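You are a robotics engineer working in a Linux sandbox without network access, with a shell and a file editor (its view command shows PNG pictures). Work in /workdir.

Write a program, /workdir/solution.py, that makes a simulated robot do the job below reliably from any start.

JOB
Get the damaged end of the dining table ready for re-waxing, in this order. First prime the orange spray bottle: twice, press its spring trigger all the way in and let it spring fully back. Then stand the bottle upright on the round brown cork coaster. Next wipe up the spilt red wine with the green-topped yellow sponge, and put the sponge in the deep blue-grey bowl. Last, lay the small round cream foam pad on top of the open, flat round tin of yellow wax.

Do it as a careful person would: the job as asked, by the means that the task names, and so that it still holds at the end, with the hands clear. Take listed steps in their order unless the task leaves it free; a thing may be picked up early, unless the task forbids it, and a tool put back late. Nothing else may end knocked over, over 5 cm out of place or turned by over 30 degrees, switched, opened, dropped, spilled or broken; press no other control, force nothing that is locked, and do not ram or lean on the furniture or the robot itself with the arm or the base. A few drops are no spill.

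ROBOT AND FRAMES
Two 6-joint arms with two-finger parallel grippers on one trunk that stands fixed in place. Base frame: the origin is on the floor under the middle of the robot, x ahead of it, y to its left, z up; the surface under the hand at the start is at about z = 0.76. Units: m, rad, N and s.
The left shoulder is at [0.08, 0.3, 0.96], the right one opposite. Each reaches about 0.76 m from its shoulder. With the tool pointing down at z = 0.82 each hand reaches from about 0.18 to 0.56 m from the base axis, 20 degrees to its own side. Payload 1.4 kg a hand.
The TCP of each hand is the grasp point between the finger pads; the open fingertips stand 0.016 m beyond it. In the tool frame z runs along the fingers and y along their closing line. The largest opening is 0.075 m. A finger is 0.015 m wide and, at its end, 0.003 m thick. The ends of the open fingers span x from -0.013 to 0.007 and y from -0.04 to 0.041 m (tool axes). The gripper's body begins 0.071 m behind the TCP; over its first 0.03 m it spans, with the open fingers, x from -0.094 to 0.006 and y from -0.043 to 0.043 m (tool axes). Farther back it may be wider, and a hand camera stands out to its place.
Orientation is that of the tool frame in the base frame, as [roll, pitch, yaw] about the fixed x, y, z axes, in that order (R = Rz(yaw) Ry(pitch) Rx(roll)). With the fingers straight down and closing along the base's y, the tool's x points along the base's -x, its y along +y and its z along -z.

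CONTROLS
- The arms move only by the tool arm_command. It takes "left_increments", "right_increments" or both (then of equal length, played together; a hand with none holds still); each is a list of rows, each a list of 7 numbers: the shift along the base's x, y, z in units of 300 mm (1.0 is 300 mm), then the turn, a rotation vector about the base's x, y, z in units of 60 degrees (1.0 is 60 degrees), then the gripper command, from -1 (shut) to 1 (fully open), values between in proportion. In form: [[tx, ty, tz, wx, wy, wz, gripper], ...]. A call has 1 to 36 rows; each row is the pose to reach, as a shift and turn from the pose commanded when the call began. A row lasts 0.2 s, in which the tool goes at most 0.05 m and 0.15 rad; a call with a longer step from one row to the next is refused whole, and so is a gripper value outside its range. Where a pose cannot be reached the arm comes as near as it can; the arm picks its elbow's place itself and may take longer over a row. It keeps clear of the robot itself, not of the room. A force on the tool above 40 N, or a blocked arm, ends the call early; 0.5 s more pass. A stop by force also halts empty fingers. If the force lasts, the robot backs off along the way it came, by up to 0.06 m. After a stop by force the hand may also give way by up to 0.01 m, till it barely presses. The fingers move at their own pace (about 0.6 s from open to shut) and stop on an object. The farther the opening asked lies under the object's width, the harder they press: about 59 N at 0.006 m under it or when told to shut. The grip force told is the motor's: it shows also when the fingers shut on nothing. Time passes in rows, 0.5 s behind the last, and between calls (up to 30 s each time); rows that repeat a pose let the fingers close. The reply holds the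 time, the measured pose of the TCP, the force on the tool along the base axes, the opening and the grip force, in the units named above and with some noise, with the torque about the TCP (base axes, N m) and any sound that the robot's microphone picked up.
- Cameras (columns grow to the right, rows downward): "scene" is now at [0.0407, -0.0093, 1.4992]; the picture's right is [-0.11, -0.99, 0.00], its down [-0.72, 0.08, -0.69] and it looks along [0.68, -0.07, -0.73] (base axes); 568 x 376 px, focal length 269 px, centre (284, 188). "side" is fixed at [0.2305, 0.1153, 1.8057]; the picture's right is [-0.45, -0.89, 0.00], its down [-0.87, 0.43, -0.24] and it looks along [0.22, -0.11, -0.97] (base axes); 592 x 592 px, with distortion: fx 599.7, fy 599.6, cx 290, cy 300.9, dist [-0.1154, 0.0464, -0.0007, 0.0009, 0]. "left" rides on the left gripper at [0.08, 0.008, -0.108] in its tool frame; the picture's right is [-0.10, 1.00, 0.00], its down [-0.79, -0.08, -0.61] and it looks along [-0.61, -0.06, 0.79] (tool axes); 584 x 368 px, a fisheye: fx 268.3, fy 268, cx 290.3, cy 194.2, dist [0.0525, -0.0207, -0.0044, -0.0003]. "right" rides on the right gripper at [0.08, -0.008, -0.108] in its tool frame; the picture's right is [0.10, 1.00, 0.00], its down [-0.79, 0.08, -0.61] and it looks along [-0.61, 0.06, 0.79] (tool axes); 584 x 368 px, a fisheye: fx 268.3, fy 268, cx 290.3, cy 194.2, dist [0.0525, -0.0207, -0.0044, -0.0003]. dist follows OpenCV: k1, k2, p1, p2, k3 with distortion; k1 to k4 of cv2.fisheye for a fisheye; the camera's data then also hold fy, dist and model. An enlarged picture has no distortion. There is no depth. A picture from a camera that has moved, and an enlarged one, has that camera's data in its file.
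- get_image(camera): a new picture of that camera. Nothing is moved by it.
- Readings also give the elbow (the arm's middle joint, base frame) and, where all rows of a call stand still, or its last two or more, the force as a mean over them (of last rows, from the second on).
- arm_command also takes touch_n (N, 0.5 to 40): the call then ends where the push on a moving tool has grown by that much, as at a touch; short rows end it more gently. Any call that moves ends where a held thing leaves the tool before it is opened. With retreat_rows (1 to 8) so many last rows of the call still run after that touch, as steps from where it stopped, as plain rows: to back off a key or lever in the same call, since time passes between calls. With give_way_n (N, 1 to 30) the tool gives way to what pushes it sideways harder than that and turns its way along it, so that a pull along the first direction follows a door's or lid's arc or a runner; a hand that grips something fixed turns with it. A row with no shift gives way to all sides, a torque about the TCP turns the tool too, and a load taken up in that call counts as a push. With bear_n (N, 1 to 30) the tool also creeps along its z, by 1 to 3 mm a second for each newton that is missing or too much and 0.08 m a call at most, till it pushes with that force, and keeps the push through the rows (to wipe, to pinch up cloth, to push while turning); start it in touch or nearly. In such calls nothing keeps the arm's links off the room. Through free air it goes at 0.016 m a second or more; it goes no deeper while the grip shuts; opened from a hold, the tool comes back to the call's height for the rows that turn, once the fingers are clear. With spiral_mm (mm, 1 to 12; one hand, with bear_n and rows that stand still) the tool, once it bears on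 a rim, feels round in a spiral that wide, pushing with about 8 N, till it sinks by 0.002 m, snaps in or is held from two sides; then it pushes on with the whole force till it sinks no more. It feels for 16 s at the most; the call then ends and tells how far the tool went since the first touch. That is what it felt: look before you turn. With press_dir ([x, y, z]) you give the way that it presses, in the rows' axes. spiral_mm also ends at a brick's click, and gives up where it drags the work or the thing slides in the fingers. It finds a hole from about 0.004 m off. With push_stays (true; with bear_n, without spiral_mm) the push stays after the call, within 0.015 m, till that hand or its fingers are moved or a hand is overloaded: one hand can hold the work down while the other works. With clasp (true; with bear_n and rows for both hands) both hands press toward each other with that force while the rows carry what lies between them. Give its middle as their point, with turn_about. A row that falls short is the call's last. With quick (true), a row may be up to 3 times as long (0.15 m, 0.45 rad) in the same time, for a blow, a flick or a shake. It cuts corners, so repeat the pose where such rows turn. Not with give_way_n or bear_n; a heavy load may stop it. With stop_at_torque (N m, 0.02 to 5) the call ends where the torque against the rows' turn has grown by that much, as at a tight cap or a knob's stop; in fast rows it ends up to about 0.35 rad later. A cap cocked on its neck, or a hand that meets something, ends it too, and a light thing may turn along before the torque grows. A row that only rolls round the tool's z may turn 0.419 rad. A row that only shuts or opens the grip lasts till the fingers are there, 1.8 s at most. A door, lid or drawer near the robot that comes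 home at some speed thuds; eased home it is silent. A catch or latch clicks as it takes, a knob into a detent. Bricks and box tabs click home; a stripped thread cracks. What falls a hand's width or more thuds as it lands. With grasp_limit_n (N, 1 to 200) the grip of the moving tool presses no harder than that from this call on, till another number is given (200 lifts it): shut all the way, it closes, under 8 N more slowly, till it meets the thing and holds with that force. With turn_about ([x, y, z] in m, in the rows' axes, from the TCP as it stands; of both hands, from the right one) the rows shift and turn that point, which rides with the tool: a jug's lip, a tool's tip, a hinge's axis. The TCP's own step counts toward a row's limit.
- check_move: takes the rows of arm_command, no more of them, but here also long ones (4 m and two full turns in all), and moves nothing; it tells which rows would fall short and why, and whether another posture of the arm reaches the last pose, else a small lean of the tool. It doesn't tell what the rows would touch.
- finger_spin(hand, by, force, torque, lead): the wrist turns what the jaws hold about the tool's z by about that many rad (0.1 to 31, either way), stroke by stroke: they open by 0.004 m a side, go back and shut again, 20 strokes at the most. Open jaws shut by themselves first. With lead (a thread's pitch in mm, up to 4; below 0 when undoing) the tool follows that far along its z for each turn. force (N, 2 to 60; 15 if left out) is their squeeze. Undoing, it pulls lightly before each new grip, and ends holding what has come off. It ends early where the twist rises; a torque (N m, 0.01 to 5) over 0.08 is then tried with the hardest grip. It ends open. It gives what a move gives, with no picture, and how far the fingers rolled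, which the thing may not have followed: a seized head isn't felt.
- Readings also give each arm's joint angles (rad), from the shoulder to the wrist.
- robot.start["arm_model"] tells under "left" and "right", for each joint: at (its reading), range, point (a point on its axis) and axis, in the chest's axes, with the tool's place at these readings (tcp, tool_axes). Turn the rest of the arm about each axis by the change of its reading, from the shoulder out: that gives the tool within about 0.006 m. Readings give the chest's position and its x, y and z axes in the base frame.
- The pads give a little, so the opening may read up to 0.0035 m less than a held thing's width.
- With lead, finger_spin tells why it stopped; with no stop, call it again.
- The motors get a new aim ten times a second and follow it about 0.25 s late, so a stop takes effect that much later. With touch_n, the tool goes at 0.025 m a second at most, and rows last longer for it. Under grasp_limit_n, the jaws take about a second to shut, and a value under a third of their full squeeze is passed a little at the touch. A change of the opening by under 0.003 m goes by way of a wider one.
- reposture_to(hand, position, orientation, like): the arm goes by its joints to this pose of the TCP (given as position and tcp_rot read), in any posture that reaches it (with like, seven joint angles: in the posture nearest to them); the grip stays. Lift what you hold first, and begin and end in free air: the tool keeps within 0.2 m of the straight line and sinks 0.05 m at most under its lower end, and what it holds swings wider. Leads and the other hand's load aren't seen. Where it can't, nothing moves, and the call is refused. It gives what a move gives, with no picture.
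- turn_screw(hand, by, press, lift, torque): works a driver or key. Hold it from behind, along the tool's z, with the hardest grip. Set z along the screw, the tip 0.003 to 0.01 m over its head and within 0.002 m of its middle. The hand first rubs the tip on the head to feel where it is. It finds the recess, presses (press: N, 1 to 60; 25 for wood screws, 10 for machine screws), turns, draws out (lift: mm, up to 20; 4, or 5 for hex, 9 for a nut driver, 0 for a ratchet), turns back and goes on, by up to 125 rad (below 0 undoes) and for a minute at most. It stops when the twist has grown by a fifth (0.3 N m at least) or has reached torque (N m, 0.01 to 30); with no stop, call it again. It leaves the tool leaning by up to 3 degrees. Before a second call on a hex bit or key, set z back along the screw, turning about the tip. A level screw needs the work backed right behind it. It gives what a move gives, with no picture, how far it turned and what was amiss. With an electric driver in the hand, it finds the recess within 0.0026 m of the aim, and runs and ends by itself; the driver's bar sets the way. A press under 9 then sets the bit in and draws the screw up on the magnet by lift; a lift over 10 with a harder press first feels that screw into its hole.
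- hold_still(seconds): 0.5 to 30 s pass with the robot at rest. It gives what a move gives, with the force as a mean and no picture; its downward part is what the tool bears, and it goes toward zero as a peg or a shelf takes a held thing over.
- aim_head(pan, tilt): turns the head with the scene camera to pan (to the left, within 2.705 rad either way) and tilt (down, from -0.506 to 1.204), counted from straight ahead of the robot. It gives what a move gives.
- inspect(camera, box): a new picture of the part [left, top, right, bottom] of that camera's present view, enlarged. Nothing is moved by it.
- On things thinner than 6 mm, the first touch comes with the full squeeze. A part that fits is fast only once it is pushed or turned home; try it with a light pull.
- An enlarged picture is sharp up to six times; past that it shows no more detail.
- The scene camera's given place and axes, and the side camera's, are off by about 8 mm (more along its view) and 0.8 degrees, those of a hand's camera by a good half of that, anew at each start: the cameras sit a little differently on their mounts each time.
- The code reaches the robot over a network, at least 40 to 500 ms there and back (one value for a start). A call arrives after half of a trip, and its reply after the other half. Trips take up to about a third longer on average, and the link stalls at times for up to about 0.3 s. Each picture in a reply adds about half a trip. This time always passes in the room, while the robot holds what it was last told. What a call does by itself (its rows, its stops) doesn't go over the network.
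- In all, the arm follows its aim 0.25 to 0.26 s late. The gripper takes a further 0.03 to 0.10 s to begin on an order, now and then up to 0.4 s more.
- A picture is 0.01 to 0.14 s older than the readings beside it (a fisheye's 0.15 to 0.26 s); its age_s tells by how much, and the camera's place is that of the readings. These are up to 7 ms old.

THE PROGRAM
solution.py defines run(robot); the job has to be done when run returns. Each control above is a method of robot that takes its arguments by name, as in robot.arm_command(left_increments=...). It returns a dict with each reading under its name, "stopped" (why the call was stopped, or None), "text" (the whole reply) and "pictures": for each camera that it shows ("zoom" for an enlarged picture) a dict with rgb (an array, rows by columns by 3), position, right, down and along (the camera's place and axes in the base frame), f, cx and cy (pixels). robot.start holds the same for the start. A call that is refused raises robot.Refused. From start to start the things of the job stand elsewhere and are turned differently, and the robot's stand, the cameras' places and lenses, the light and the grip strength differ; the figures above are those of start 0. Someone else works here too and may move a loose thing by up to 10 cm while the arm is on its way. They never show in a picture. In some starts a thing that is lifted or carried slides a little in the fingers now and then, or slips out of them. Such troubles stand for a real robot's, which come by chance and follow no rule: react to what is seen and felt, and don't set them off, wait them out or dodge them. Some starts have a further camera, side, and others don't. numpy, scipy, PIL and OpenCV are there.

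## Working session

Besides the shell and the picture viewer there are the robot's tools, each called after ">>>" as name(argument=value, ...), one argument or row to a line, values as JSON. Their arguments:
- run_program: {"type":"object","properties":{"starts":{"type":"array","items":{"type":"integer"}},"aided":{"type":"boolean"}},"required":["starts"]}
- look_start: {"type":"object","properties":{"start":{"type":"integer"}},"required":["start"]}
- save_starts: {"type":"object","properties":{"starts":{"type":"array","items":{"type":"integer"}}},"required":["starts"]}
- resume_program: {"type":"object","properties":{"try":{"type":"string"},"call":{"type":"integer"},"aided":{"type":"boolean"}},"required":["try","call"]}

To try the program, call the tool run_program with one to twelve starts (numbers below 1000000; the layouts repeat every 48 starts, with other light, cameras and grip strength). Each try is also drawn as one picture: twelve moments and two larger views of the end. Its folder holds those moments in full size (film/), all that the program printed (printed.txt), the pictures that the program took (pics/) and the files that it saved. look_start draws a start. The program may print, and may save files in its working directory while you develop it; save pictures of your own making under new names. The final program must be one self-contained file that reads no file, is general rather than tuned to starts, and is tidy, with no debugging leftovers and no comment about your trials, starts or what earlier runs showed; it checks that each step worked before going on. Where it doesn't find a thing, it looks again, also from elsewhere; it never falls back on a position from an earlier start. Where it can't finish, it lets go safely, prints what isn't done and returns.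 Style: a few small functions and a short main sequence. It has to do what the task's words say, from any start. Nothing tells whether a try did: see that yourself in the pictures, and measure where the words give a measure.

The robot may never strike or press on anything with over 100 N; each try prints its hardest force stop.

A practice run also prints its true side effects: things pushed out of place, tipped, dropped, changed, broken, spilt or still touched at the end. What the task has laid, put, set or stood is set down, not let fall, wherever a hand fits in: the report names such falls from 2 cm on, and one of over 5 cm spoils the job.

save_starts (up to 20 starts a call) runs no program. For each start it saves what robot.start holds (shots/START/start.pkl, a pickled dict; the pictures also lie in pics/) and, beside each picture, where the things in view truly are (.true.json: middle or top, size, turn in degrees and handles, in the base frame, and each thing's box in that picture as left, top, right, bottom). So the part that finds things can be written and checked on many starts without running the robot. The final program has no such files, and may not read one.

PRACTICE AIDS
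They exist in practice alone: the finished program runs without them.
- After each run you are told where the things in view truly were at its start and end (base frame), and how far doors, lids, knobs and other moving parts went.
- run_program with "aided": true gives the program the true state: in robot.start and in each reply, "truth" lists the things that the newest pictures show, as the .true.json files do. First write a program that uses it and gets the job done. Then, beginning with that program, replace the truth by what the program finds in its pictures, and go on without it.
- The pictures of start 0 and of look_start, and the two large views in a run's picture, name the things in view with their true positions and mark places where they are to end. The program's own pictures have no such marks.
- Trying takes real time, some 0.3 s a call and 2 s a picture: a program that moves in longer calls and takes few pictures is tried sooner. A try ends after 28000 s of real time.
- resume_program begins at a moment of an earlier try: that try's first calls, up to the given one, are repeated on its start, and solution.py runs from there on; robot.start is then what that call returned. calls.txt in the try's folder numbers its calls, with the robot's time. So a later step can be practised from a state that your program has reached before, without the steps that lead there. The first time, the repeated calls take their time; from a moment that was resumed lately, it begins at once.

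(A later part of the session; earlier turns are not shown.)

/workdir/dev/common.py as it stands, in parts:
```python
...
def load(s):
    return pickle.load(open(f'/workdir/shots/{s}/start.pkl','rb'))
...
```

View /workdir/runs/004_start0/film.png

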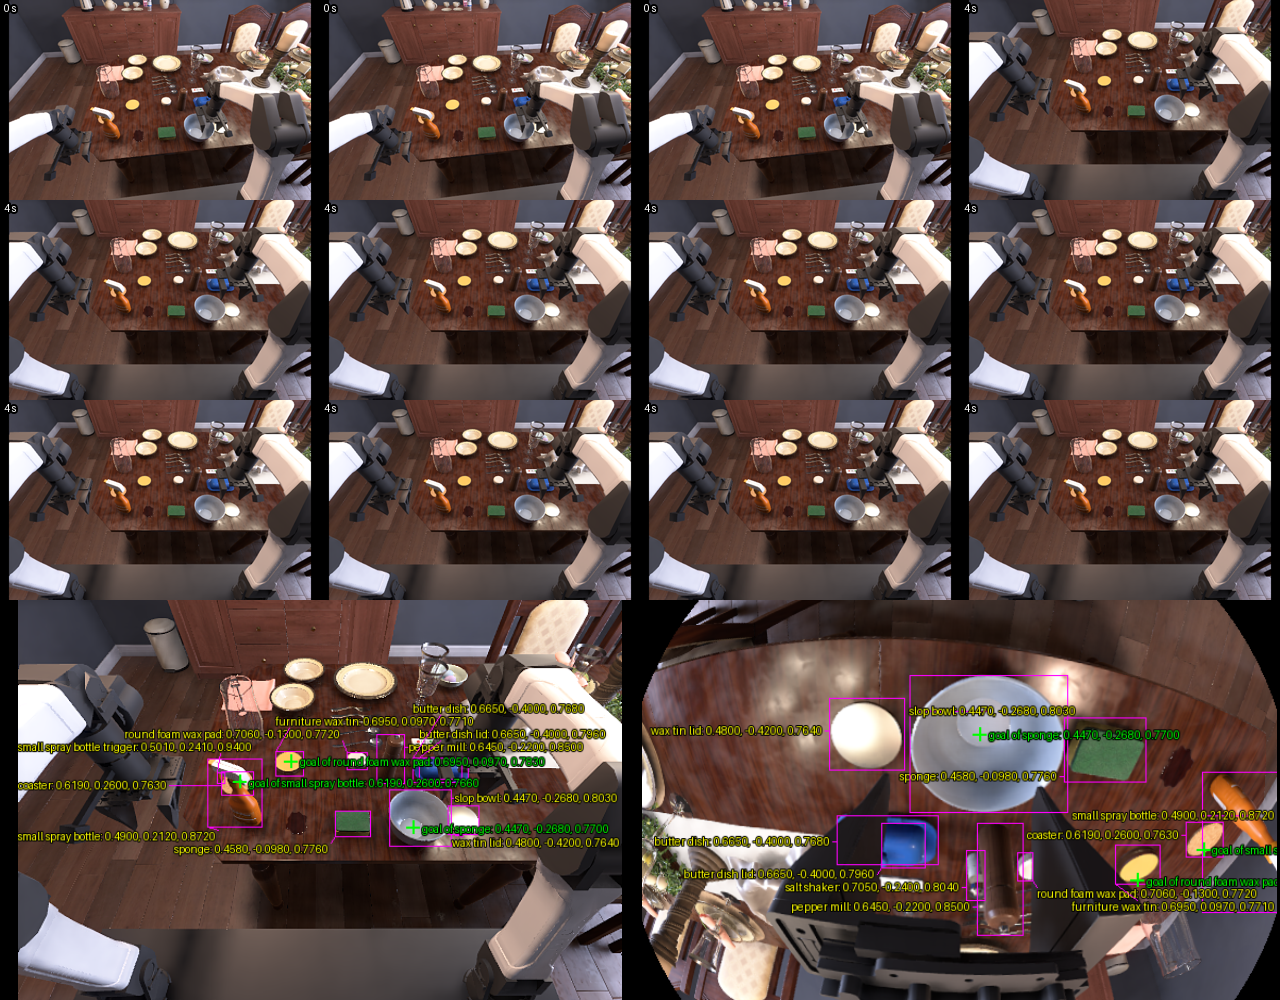

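```bash
cd /workdir; cat > dev/mont.py <<'E'
import sys
from PIL import Image, ImageDraw
def mont(files,out,cols=3,scale=1.0):
    ims=[Image.open(f).convert('RGB') if isinstance(f,str) else Image.fromarray(f) for f in files]
    w=max(i.width for i in ims); h=max(i.height for i in ims)
    rows=(len(ims)+cols-1)//cols
    M=Image.new('RGB',(w*min(cols,len(ims)),h*rows))
    for k,i in enumerate(ims):
        M.paste(i,(w*(k%cols),h*(k//cols)))
        if isinstance(files[k],str): ImageDraw.Draw(M).text((w*(k%cols)+3,h*(k//cols)+3),'/'.join(files[k].replace('pics/','').split('/')[-2:]),fill=(0,255,0))
    if scale!=1: M=M.resize((int(M.width*scale),int(M.height*scale)),Image.LANCZOS)
    M.save(out)
if __name__=='__main__':
    mont(sys.argv[3:],'/workdir/dev/m.png',int(sys.argv[1]),float(sys.argv[2]))
E
python3 dev/mont.py 2 1.3 runs/004_start0/pics/00{1,9}_zoom.png
```

```text
(no output)
```

View /workdir/dev/m.png

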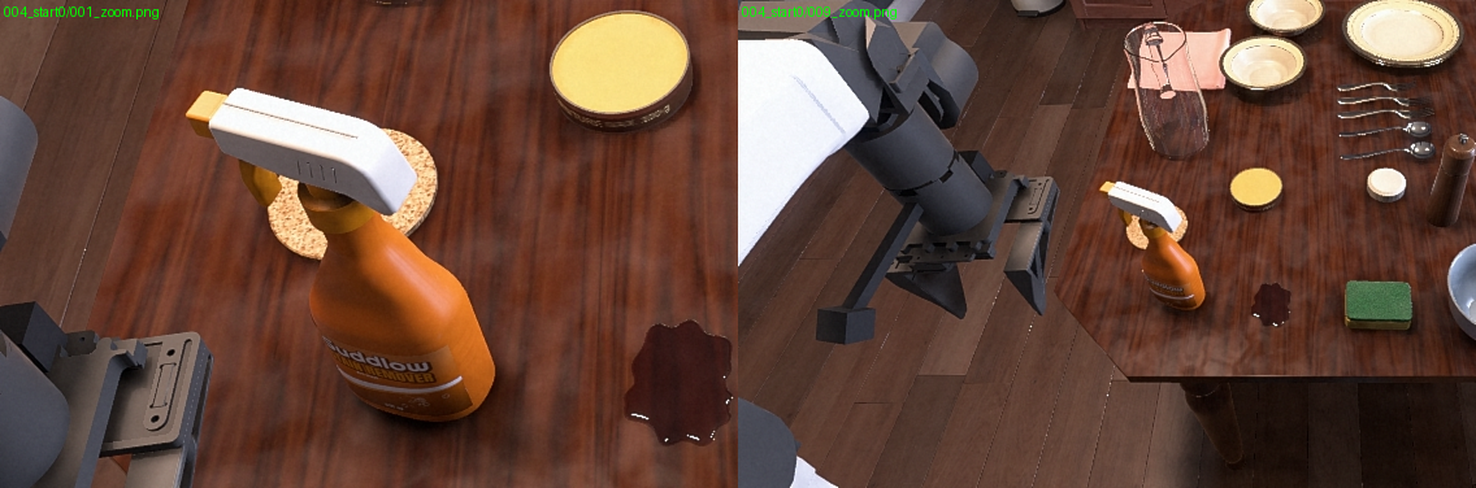

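```bash
cd /workdir; cat > dev/kin.py <<'E'
import numpy as np, cv2, pickle
from scipy.spatial.transform import Rotation
UPPER, FORE, WRIST, KINK = 0.264, 0.2523, 0.0739, 0.24
TOOL = np.array([0.044, 0, 0.1665])
LOW = np.array([-2.4, -1.45, 0.40, -1.50, -1.48, -2.0])
HIGH = np.array([2.4, 2.0, 2.9, 1.50, 1.48, 2.0])
BASE={'left':np.array([0.06,0.3,0.96]),'right':np.array([0.06,-0.3,0.96])}
def turn(axis, a):
    return Rotation.from_rotvec(np.multiply.outer(a, np.eye(3)['xyz'.index(axis)])).as_matrix()
def fk(side,q):
    q=np.atleast_2d(q)
    Z=turn('z',q[:,0])
    sh=BASE[side]+Z@[0.02,0,0]
    el=sh+Z@turn('y',q[:,1])@[0,0,UPPER]
    wr=el+Z@turn('y',q[:,1]+q[:,2]-KINK)@[0,0,FORE]
    P=Z@turn('y',q[:,1:4].sum(1))
    R=P@turn('x',q[:,4])@turn('z',q[:,5])
    return wr+P@[0,0,WRIST]+R@TOOL,R,el,wr
def ik(side,p,R):
    p=np.atleast_2d(p); R=np.broadcast_to(R,(len(p),3,3))
    w=p-R@TOOL-BASE[side]
    yaw=np.arctan2(w[:,1],w[:,0])
    pitch,swing,roll=Rotation.from_matrix(turn('z',-yaw)@R).as_euler('YXZ').T
    pitch=pitch%(2*np.pi)
    r=np.hypot(w[:,0],w[:,1])-0.02-WRIST*np.sin(pitch); h=w[:,2]-WRIST*np.cos(pitch)
    bend=np.arccos(np.clip((r*r+h*h-UPPER**2-FORE**2)/(2*UPPER*FORE),-1,1))
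    sh=np.arctan2(r,h)-np.arctan2(FORE*np.sin(bend),UPPER+FORE*np.cos(bend))
    return np.stack([yaw,sh,bend+KINK,pitch-sh-bend-KINK,swing,roll],1)
def ok(q): return ((q>LOW)&(q<HIGH)).all(-1)
def tool(head,tilt):
    "tool leaning `tilt` from straight down toward heading `head` (camera behind/below)"
    return turn('z',head)@turn('y',np.pi-tilt)
class Arm:
    def __init__(s,robot,side):
        s.robot=robot; s.side=side; s.grip=1; s.read(robot.start); s.grip=s.gap/0.0375-1 if s.r[side+'_grasp_force']<3 else -1
    def read(s,r):
        s.r=r; s.p=np.array(r[s.side+'_position']); s.R=Rotation.from_euler('xyz',r[s.side+'_tcp_rot']).as_matrix()
        s.gap=r[s.side+'_finger_gap']; s.q=ik(s.side,s.p,s.R)[0]; s.f=np.array(r[s.side+'_contact_force'])
    def play(s,P,Rs,**kw):
        rows=[[*((p-s.p)/0.3),*(Rotation.from_matrix(R@s.R.T).as_rotvec()/(np.pi/3)),s.grip] for p,R in zip(P,Rs)]
        r=s.robot.arm_command(**{s.side+'_increments':np.array(rows).tolist()},**kw); s.read(r)
        extra=[l for l in r['text'].split('\n') if not l.startswith(('time_s','left_','right_','chest','head pan','left joints','right joints'))]
        print(s.side,'t',r['time_s'],'n',len(rows),'p',s.p,'err',np.round((s.p-P[-1])*1000,1),np.round(np.degrees(Rotation.from_matrix(s.R@Rs[-1].T).as_rotvec()),1),'F',s.f,'gap',s.gap,r[s.side+'_grasp_force'],r['stopped'] or '',extra or '')
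        return r
    def joint(s,q,speed=1):
        P,R,_,_=fk(s.side,np.linspace(s.q,q,50))
        n=int(np.ceil(49*max(np.linalg.norm(np.diff(P,axis=0),axis=1).max()/0.045,Rotation.from_matrix(R[1:]@R[:-1].transpose(0,2,1)).magnitude().max()/0.14)/speed))
        P,R,_,_=fk(s.side,np.linspace(s.q,q,n+1)[1:])
        return s.play(P,R)
    def to(s,p,R):
        q=ik(s.side,p,R)[0]
        assert ok(q),q
        return s.joint(q)
    def line(s,p,R=None,step=0.02,**kw):
        R=s.R if R is None else R
        rv=Rotation.from_matrix(R@s.R.T).as_rotvec()
        n=int(max(1,np.ceil(np.linalg.norm(p-s.p)/step),np.ceil(np.linalg.norm(rv)/0.1)))
        t=np.arange(1,n+1)[:,None]/n
        return s.play(s.p+t*(p-s.p),Rotation.from_rotvec(t*rv).as_matrix()@s.R,**kw)
    def jaws(s,gap,n=1,**kw):
        s.grip=float(np.clip(gap/0.0375-1,-1,1)); return s.play([s.p]*n,[s.R]*n,**kw)
PARK=np.array([0,-0.8,2.2,0.6,0,0])
def thing(r,name):
    return [t for t in r['truth'] if t['name']==name and 'centre' in t][0]
LOG=[]
def keep(tag,r):
    LOG.append((tag,r)); pickle.dump(LOG,open('log.pkl','wb')); return r
E
cat > dev/t.py <<'E'
from kin import *; from common import *
for s in (0,2,28,34):
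  d=load(s)
  for side in BASE:
    R=Rotation.from_euler('xyz',d[side+'_tcp_rot']).as_matrix()
    q=ik(side,d[side+'_position'],R); print(np.round(q,3),d[side+'_joint angles'],fk(side,q)[0]-d[side+'_position'])
print(fk('left',PARK))
E
cd dev; python3 t.py
cat kin.py > ../solution.py; cat >> ../solution.py <<'E'
def project(p, X):
    d=np.array(X)-p['position']
    z=d@p['along']
    return np.array([p['cx']+p['f']*(d@p['right'])/z, p['cy']+p['f']*(d@p['down'])/z])
def zoom(robot,cam,p,X,k):
    c=project(p,X); h=p['rgb'].shape[0]/k/2
    return robot.inspect(camera=cam,box=[int(c[0]-h),int(c[1]-h),int(c[0]+h),int(c[1]+h)])
def run(robot):
    L=Arm(robot,'left'); Rr=Arm(robot,'right')
    for a in (L,Rr):
        a.joint(a.q+[0,-0.3,-0.3,0,0,0]); a.joint(PARK)
    robot.aim_head(pan=0,tilt=0.9)
    p=keep('park',robot.get_image(camera='scene'))['pictures']['scene']
    # show the right hand's profile to the head camera
    X=np.array([0.42,-0.05,1.1]); v=X-p['position']; v/=np.linalg.norm(v)
    for roll in (np.pi/2,0):
        best=None
        for a in np.arange(0,6.28,0.1):
            e1=np.cross(v,[0,0,1]); e1/=np.linalg.norm(e1); e2=np.cross(v,e1)
            z=np.cos(a)*e1+np.sin(a)*e2
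            for sg in (1,-1):
                R=np.stack([sg*v,np.cross(z,sg*v),z],1)@turn('z',roll)
                q=ik('right',X+0.06*z,R)[0]
                m=min((q-LOW).min(),(HIGH-q).min())
                if best is None or m>best[0]: best=(m,X+0.06*z,R)
        print(best)
        Rr.to(best[1],best[2])
        keep('pose',Rr.r)
        keep('hand',zoom(robot,'scene',p,X,2.5))
    Rr.joint(PARK)
    b=thing(robot.start,'small spray bottle'); yaw=np.radians(b['yaw'])+np.pi/2
    d=np.array([np.cos(yaw),np.sin(yaw),0])
    L.to(np.array([*b['centre'][:2],0.93])-0.06*d,tool(yaw,0.9))
    keep('pose',L.r)
    keep('bottle',robot.get_image(camera='left'))
    keep('bottlez',robot.inspect(camera='left',box=[190,90,390,290]))
    keep('scene',zoom(robot,'scene',p,L.p,3))
E
```

```text
[[1.000e-03 1.380e-01 2.066e+00 9.360e-01 9.000e-03 7.000e-03]] [0.0, 0.138, 0.0, 2.066, 0.935, 1.562, -0.005] [[-1.66533454e-16  0.00000000e+00 -1.11022302e-16]]
[[ 0.003  0.467  1.632  1.055  0.007 -0.003]] [0.003, 0.468, 0.0, 1.632, 1.054, 1.578, -0.005] [[0.00000000e+00 5.55111512e-17 3.33066907e-16]]
[[ 1.00e-03  9.09e-01  8.82e-01  1.35e+00 -7.00e-03  5.00e-03]] [0.0, 0.908, 0.0, 0.887, 1.347, 1.578, -0.005] [[1.11022302e-16 5.55111512e-17 2.22044605e-16]]
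[[ 0.005  0.468  1.628  1.047  0.006 -0.004]] [0.005, 0.468, 0.0, 1.628, 1.047, 1.576, -0.003] [[-5.55111512e-17  5.55111512e-17  1.11022302e-16]]
[[ 0.803  0.474  1.606  1.045 -0.009  0.801]] [-0.803, 0.475, 0.0, 1.607, 1.044, 1.58, -0.801] [[-5.55111512e-17  0.00000000e+00  0.00000000e+00]]
[[-0.005  0.466  1.627  1.04  -0.006 -0.004]] [-0.005, 0.466, 0.0, 1.627, 1.04, 1.566, -0.005] [[0. 0. 0.]]
[[ 0.005  0.463  1.623  1.043 -0.006  0.004]] [-0.005, 0.464, 0.0, 1.623, 1.044, 1.576, -0.005] [[-2.77555756e-16  0.00000000e+00  0.00000000e+00]]
[[ 0.005  0.139  2.064  0.934  0.006 -0.003]] [0.005, 0.14, 0.0, 2.065, 0.934, 1.576, -0.003] [[-1.11022302e-16  0.00000000e+00  1.11022302e-16]]
(array([[0.32221206, 0.3       , 1.10463315]]), array([[[-0.41614684,  0.        ,  0.90929743],
        [ 0.        ,  1.        ,  0.        ],
        [-0.90929743,  0.        , -0.41614684]]]), array([[-0.10938201,  0.3       ,  1.14393057]]), array([[0.12192742, 0.3       , 1.24468393]]))
```

>>> run_program(
  starts=[0],
  aided=true,
)

```text
start 0: the program ran to its end; ended at 20 s after 15 calls; force stops 0; side effects: sponge was laid on the spill, not wiped over it; picture: runs/005_start0/film.png
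truly, at the start (base frame, m): small spray bottle trigger middle [0.501, 0.241, 0.94], turned to -0.0 degrees (shut 0.0, open 20.0); small spray bottle middle [0.49, 0.212, 0.872], turned -111.0 degrees; coaster top [0.619, 0.26, 0.766], turned -125.0 degrees; sponge middle [0.458, -0.098, 0.776]; slop bowl middle [0.447, -0.268, 0.803], turned -91.0 degrees; round foam wax pad middle [0.706, -0.13, 0.772]; furniture wax tin middle [0.695, 0.097, 0.771], turned -106.0 degrees; wax tin lid middle [0.48, -0.42, 0.764], turned 180.0 degrees; pepper mill middle [0.645, -0.22, 0.85], turned -180.0 degrees; butter dish lid middle [0.665, -0.4, 0.796], turned -90.0 degrees; butter dish middle [0.665, -0.4, 0.768], turned -90.0 degrees; salt shaker middle [0.705, -0.24, 0.804], turned -180.0 degrees; coaster middle [0.619, 0.26, 0.763], turned -125.0 degrees; remote off button middle [0.8, -0.358, 0.77], slid to -0.0 (shut 0.0, open 0.002); remote dim button middle [0.8, -0.381, 0.77], slid to -0.0 (shut 0.0, open 0.002); candle remote middle [0.8, -0.38, 0.764], turned -180.0 degrees
truly, at the end (base frame, m): small spray bottle trigger middle [0.501, 0.241, 0.94], turned to -0.0 degrees (shut 0.0, open 20.0); small spray bottle middle [0.49, 0.212, 0.872], turned -111.0 degrees; coaster top [0.619, 0.26, 0.766], turned -125.0 degrees; sponge middle [0.458, -0.098, 0.776]; slop bowl middle [0.447, -0.268, 0.803], turned -91.0 degrees; round foam wax pad middle [0.706, -0.13, 0.772]; furniture wax tin middle [0.695, 0.097, 0.771], turned -106.0 degrees; coaster middle [0.619, 0.26, 0.763], turned -125.0 degrees; wax tin lid middle [0.48, -0.42, 0.764], turned 180.0 degrees; water jug middle [0.86, 0.26, 0.865], turned 20.0 degrees; pepper mill middle [0.645, -0.22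, 0.85], turned -180.0 degrees
truly, parts that move: small spray bottle trigger turns from 0 (shut) to 20 (open) degrees: -0 at the start, -0 to -0 on the way, -0 at the end; remote off button slides from 0 (shut) to 2 (open) mm: -0 at the start, -0 to -0 on the way, -0 at the end; remote dim button slides from 0 (shut) to 2 (open) mm: -0 at the start, -0 to -0 on the way, -0 at the end
left t 1.6 n 5 p [0.3833 0.2993 1.046 ] err [-0.8  0.1 -3.3] [0.  0.6 0.2] F [-4.1  0.  -3.9] gap 0.075 0.1  
left t 3.1 n 4 p [0.3219 0.2996 1.1083] err [-0.3 -0.4  3.7] [ 0.1 -0.4 -0.2] F [-0.4 -1.5  2.6] gap 0.075 0.0  
right t 4.8 n 5 p [ 0.462  -0.2994  1.0674] err [ 1.3  0.5 -6. ] [0.  0.3 0.2] F [-1.4  0.1 -4. ] gap 0.075 0.1  
right t 6.4 n 5 p [ 0.3218 -0.3006  1.1159] err [-0.4 -0.6 11.3] [-0.  -0.7 -0. ] F [ 0.  -0.1 -1.1] gap 0.075 0.0  
(np.float64(0.5191772236003959), array([0.43433648, 0.00788069, 1.10665514]), array([[-0.67583794, -0.69724467,  0.23894131],
       [ 0.24723469,  0.09094496,  0.9646782 ],
       [-0.69434723,  0.71104071,  0.11091902]]))
right t 10.9 n 12 p [0.4337 0.0034 1.0997] err [-0.6 -4.5 -7. ] [-0.6  0.7 -0.6] F [-4.3 -2.7 -0.9] gap 0.075 0.1  
(np.float64(0.6111836404536637), array([0.43433648, 0.00788069, 1.10665514]), array([[ 0.69724467, -0.67583794,  0.23894131],
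       [-0.09094496,  0.24723469,  0.9646782 ],
       [-0.71104071, -0.69434723,  0.11091902]]))
right t 14.2 n 12 p [0.4364 0.0112 1.1063] err [ 2.1  3.3 -0.4] [-0.9  0.1  0.3] F [2.4 0.7 1.8] gap 0.075 0.1  
right t 17.8 n 13 p [ 0.3228 -0.2977  1.1047] err [0.6 2.3 0.1] [-0.4 -0.   0.5] F [-0.8  2.6 -4.8] gap 0.075 0.0  
left t 19.6 n 6 p [0.4373 0.2359 0.9347] err [3.3 2.4 4.7] [-0.  -0.7  0.8] F [0.2 1.9 1.8] gap 0.075 0.1
```

```bash
cd /workdir; ls runs/005_start0 runs/005_start0/pics; python3 dev/mont.py 3 1 $(ls runs/005_start0/pics/*.png | grep -v 000_)
```

```text
runs/005_start0:
calls.txt
film
film.png
log.pkl
pics
printed.txt
solution.py

runs/005_start0/pics:
000_left.json
000_left.png
000_right.json
000_right.png
000_scene.json
000_scene.png
000_side.json
000_side.png
007_scene.json
007_scene.png
009_zoom.json
009_zoom.png
012_zoom.json
012_zoom.png
016_left.json
016_left.png
017_zoom.json
017_zoom.png
018_zoom.json
018_zoom.png
```

View /workdir/dev/m.png

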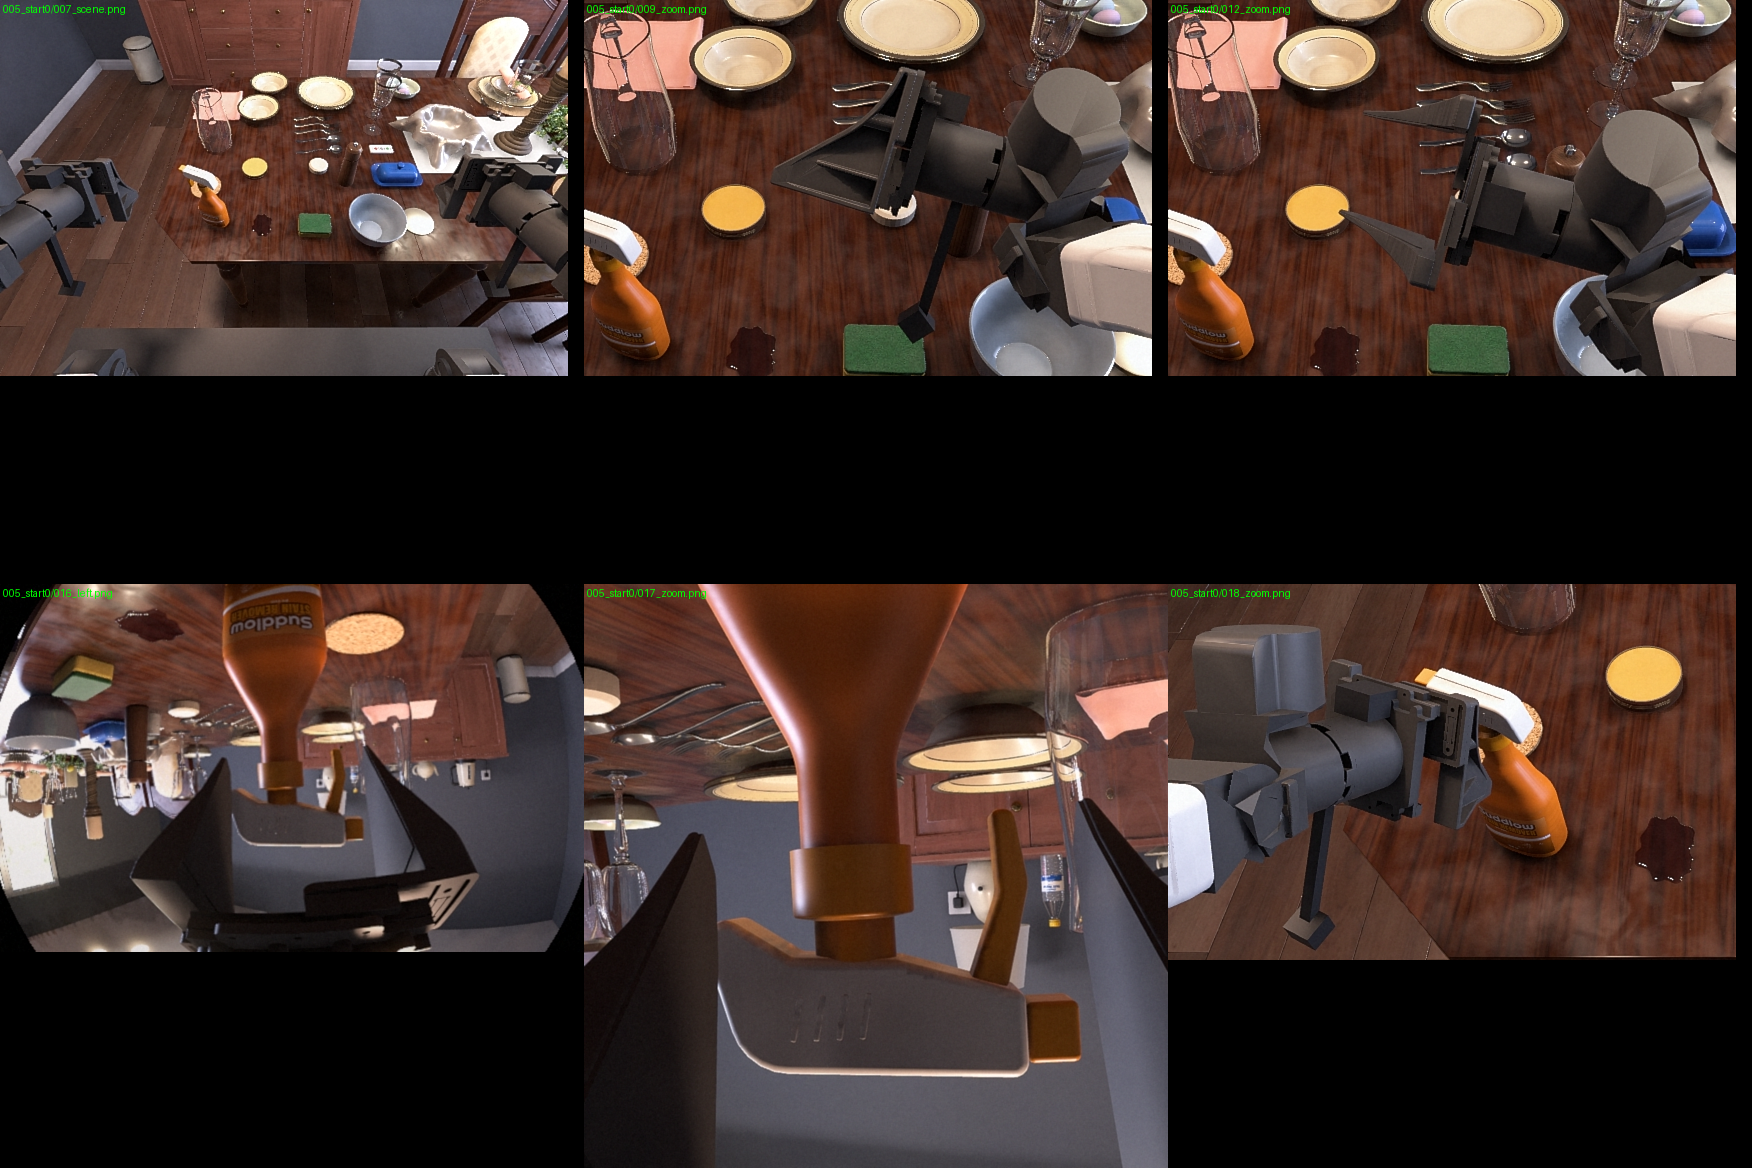

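```bash
cd /workdir/dev; cat > vis.py <<'E'
import numpy as np, cv2
def axes(p): return np.stack([p['right'],p['down'],p['along']],1)
def proj(p,X):
    c=(np.asarray(X)-p['position'])@axes(p)
    if p.get('model')=='fisheye':
        r=np.hypot(c[...,0],c[...,1])+1e-12; t=np.arctan2(r,c[...,2]); k=p['dist']
        s=t*(1+k[0]*t**2+k[1]*t**4+k[2]*t**6+k[3]*t**8)/r
    else: s=1/c[...,2]
    return np.stack([p['cx']+p['f']*c[...,0]*s,p['cy']+p.get('fy',p['f'])*c[...,1]*s],-1)
def plane(p,o,u,v,ur,vr,res,grid=0.01,gain=1):
    U,V=np.meshgrid(np.arange(ur[0],ur[1],res),np.arange(vr[1],vr[0],-res))
    m=proj(p,o+U[...,None]*u+V[...,None]*v).astype(np.float32)
    im=cv2.remap(p['rgb'],m[...,0],m[...,1],cv2.INTER_CUBIC)
    im=np.clip(im*float(gain),0,255).astype(np.uint8)
    if grid:
        o2=im.copy()
        for g in np.arange(np.ceil(ur[0]/grid),ur[1]/grid):
            x=int(round((g*grid-ur[0])/res)); cv2.line(o2,(x,0),(x,9999),(0,255,255),1); cv2.putText(im,str(int(round(g*grid*1000))),(x,12),0,0.35,(0,255,0))
        for g in np.arange(np.ceil(vr[0]/grid),vr[1]/grid):
            y=int(round((vr[1]-g*grid)/res)); cv2.line(o2,(0,y),(9999,y),(0,255,255),1); cv2.putText(im,str(int(round(g*grid*1000))),(0,y),0,0.35,(0,255,0))
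        im=cv2.addWeighted(im,0.75,o2,0.25,0)
    return im
E
cat > t.py <<'E'
from kin import *; from vis import *; from mont import mont
L=pickle.load(open('../runs/005_start0/log.pkl','rb'))
print([t for t,_ in L])
ims=[]
for i,ax in ((1,0),(3,1)):
    r=L[i][1]; R=Rotation.from_euler('xyz',r['right_tcp_rot']).as_matrix()
    ims.append(plane(L[i+1][1]['pictures']['zoom'],np.array(r['right_position']),R[:,2],R[:,ax],(-0.23,0.04),(-0.12,0.12),0.00033,gain=1.6))
y=np.radians(-111+180); u=np.array([np.cos(y),np.sin(y),0])
ims.append(plane(L[6][1]['pictures']['left'],np.array([0.49,0.212,0.76]),u,np.array([0,0,1]),(-0.1,0.1),(-0.02,0.25),0.00033,gain=1.3))
ims.append(plane(L[7][1]['pictures']['zoom'],np.array([0.49,0.212,0.76]),u,np.array([0,0,1]),(-0.08,0.08),(0.1,0.25),0.0002,gain=1.3))
mont(ims,'m.png',2)
E
python3 t.py
```

```text
['park', 'pose', 'hand', 'pose', 'hand', 'pose', 'bottle', 'bottlez', 'scene']
```

View /workdir/dev/m.png

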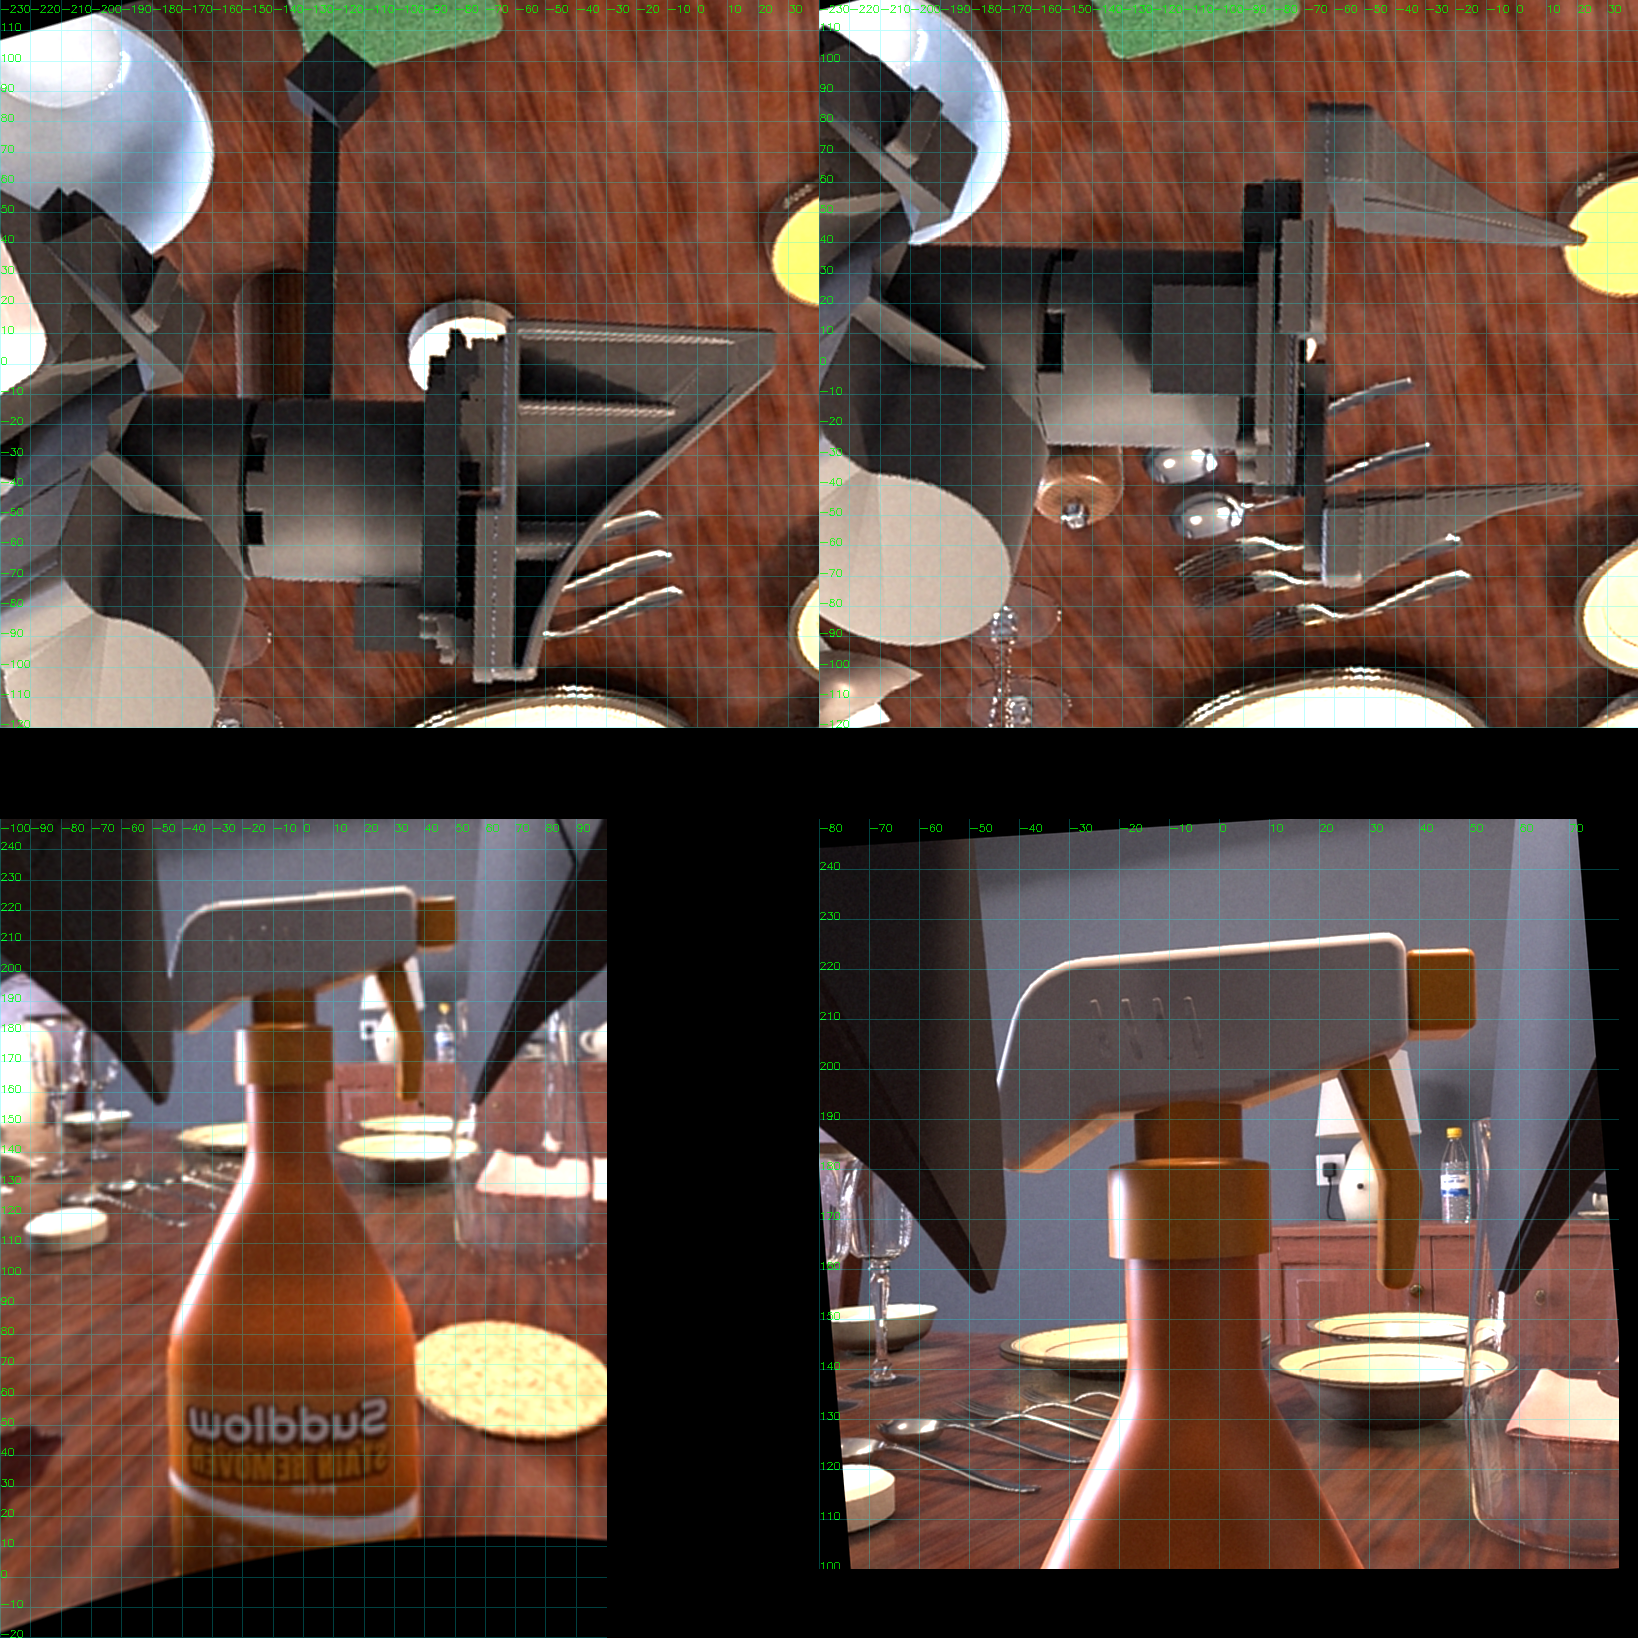

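```bash
cd /workdir/dev; cat > t.py <<'E'
from kin import *; from common import *
import warnings; warnings.simplefilter('ignore')
hs=np.arange(-180,180,5)
def row(r,z,tilts,flip):
    s=''
    for h in hs:
        c='.'
        for t in tilts:
            R=tool(np.radians(h),np.radians(t))@turn('z',np.pi*flip)
            if ok(ik('left',[0.06+r,0.3,z],R))[0]: c=str(t//10%10); break
        s+=c
    return s
print('heading 0 at col 36')
for name,z,tl,fl in (('pinch under',0.918,(90,80,100),0),('pinch top',0.925,(70,60,80,90,50,40),1),('head 55',0.965,(55,),0),('head any',0.965,(0,10,20,30,40,50,60,70),0),('table',0.785,(0,10,20,30,40,50,60,70),0)):
    print(name)
    for r in np.arange(0.2,0.76,0.05): print('%.2f'%r,row(r,z,tl,fl))
E
python3 t.py
```

```text
heading 0 at col 36
pinch under
0.20 ............................8...............8...........................
0.25 .........................888.................888........................
0.30 ........................88888...............88888.......................
0.35 .......................8898888888.......8888888988......................
0.40 ......................88999999888888888888899999988.....................
0.45 ......................88999999999999999999999999988.....................
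0.50 ......................89999999999999999999999999998.....................
0.55 ......................89999999999999999999999999998.....................
0.60 .......................999999999999999999999999999......................
0.65 .......................999999999999999999999999999......................
0.70 ..........................999999999999999999999.........................
0.75 ...............................99999999999..............................
pinch top
0.20 ..........444555667777777777765...........567777777777766555444.........
0.25 ............44455667777777777...............77777777776655444...........
0.30 ..............44556777777776.................67777777765544.............
0.35 ................45667777776...................67777776654...............
0.40 .................456777776.....................677777654................
0.45 ...................5677775.....................5777765..................
0.50 ....................57776.......................67775...................
0.55 ......................776.......................677.....................
0.60 .......................75.......................57......................
0.65 ........................................................................
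0.70 ........................................................................
0.75 ........................................................................
head 55
0.20 ......................55555555555555555555555555555.....................
0.25 .....................5555555555555555555555555555555....................
0.30 ....................555555555555555555555555555555555...................
0.35 ....................555555555555555555555555555555555...................
0.40 ....................555555555555555555555555555555555...................
0.45 .....................5555555555555555555555555555555....................
0.50 .....................5555555555555555555555555555555....................
0.55 .......................555555555555555555555555555......................
0.60 ..........................555555555555555555555.........................
0.65 ...............................55555555555..............................
0.70 ........................................................................
0.75 ........................................................................
head any
0.20 ...........000000000000000000000000000000000000000000000000000..........
0.25 ............0000000000000000000000000000000000000000000000000...........
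0.30 ............0000000000000000000000000000000000000000000000000...........
0.35 ............0000000000000000000000000000000000000000000000000...........
0.40 ............0000000000000000001111111111111000000000000000000...........
0.45 .............00.....222211111111111111111111111112222.....00............
0.50 .....................6433333222222222222222223333346....................
0.55 ......................76554444433333333333444445567.....................
0.60 ........................7665555554444444555555667.......................
0.65 ..........................777666665555566666777.........................
0.70 ..............................7777777777777.............................
0.75 ........................................................................
table
0.20 ...........000000000000000000000000000000000000000000000000000..........
0.25 ............0000000000000000000000000000000000000000000000000...........
0.30 ............0000000000000000000000000000000000000000000000000...........
0.35 ............0000000000000000000000000000000000000000000000000...........
0.40 ............0000000000000000000000000000000000000000000000000...........
0.45 .............00000000000000000000000000000000000000000000000............
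0.50 .............00000000000000111111111111111111100000000000000............
0.55 .....................4332222222222222222222222222334....................
0.60 .......................655444433333333333334444556......................
0.65 .........................76655555544444555555667........................
0.70 .............................776666666666677............................
0.75 ........................................................................
```

```bash
cd /workdir/dev; cat > t.py <<'E'
from kin import *; from vis import *; from mont import mont; from common import *
ims=[]
for s,c in ((7,'scene'),(34,'side')):
    p=load(s)['pictures'][c]
    if c=='side':
        K=np.array([[p['f'],0,p['cx']],[0,p['fy'],p['cy']],[0,0,1]]); p['rgb']=cv2.undistort(p['rgb'],K,np.array(p['dist']))
    ims.append(plane(p,np.array([0,0,0.893]),np.array([0,-1,0]),np.array([1,0,0]),(-0.55,0.55),(-0.2,0.25),0.001,grid=0.05,gain=1.8))
mont(ims,'m.png',1)
E
python3 t.py
cat kin.py > ../solution.py; cat >> ../solution.py <<'E'
def project(p, X):
    d=np.array(X)-p['position']
    z=d@p['along']
    return np.array([p['cx']+p['f']*(d@p['right'])/z, p['cy']+p['f']*(d@p['down'])/z])
def zoom(robot,cam,p,X,k):
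    c=project(p,X); h=p['rgb'].shape[0]/k/2; w=p['rgb'].shape[1]/k/2
    c=np.clip(c,[w,h],[p['rgb'].shape[1]-w,p['rgb'].shape[0]-h])
    return robot.inspect(camera=cam,box=[int(c[0]-w),int(c[1]-h),int(c[0]+w),int(c[1]+h)])
def run(robot):
    keep('start',robot.start)
    L=Arm(robot,'left'); Rr=Arm(robot,'right')
    for a in (L,Rr):
        a.joint(a.q+[0,-0.45,-0.1,0,0,0])
        keep('lift',a.r); keep('lift'+a.side,robot.get_image(camera=a.side))
        a.joint(np.array([0,-1.1,2.55,0.35,0,0]))
        keep('park',a.r); keep('open'+a.side,robot.get_image(camera=a.side))
        a.jaws(0.0); keep('park',a.r); keep('shut'+a.side,robot.get_image(camera=a.side))
        a.jaws(0.04); keep('park',a.r); keep('half'+a.side,robot.get_image(camera=a.side))
    X=(np.array(thing(robot.start,'sponge')['centre'])+thing(robot.start,'furniture wax tin')['centre'])/2
    az=np.arctan2(X[1],X[0]+0.046)
    for dp,t in ((-0.7,0.8),(0.7,0.8),(0,0.55),(0,1.15)):
        keep('head',robot.aim_head(pan=az+dp,tilt=t))
        p=keep('wide',robot.get_image(camera='scene'))['pictures']['scene']
        keep('zoom',zoom(robot,'scene',p,X,480/p['f']))
E
```

```text
(no output)
```

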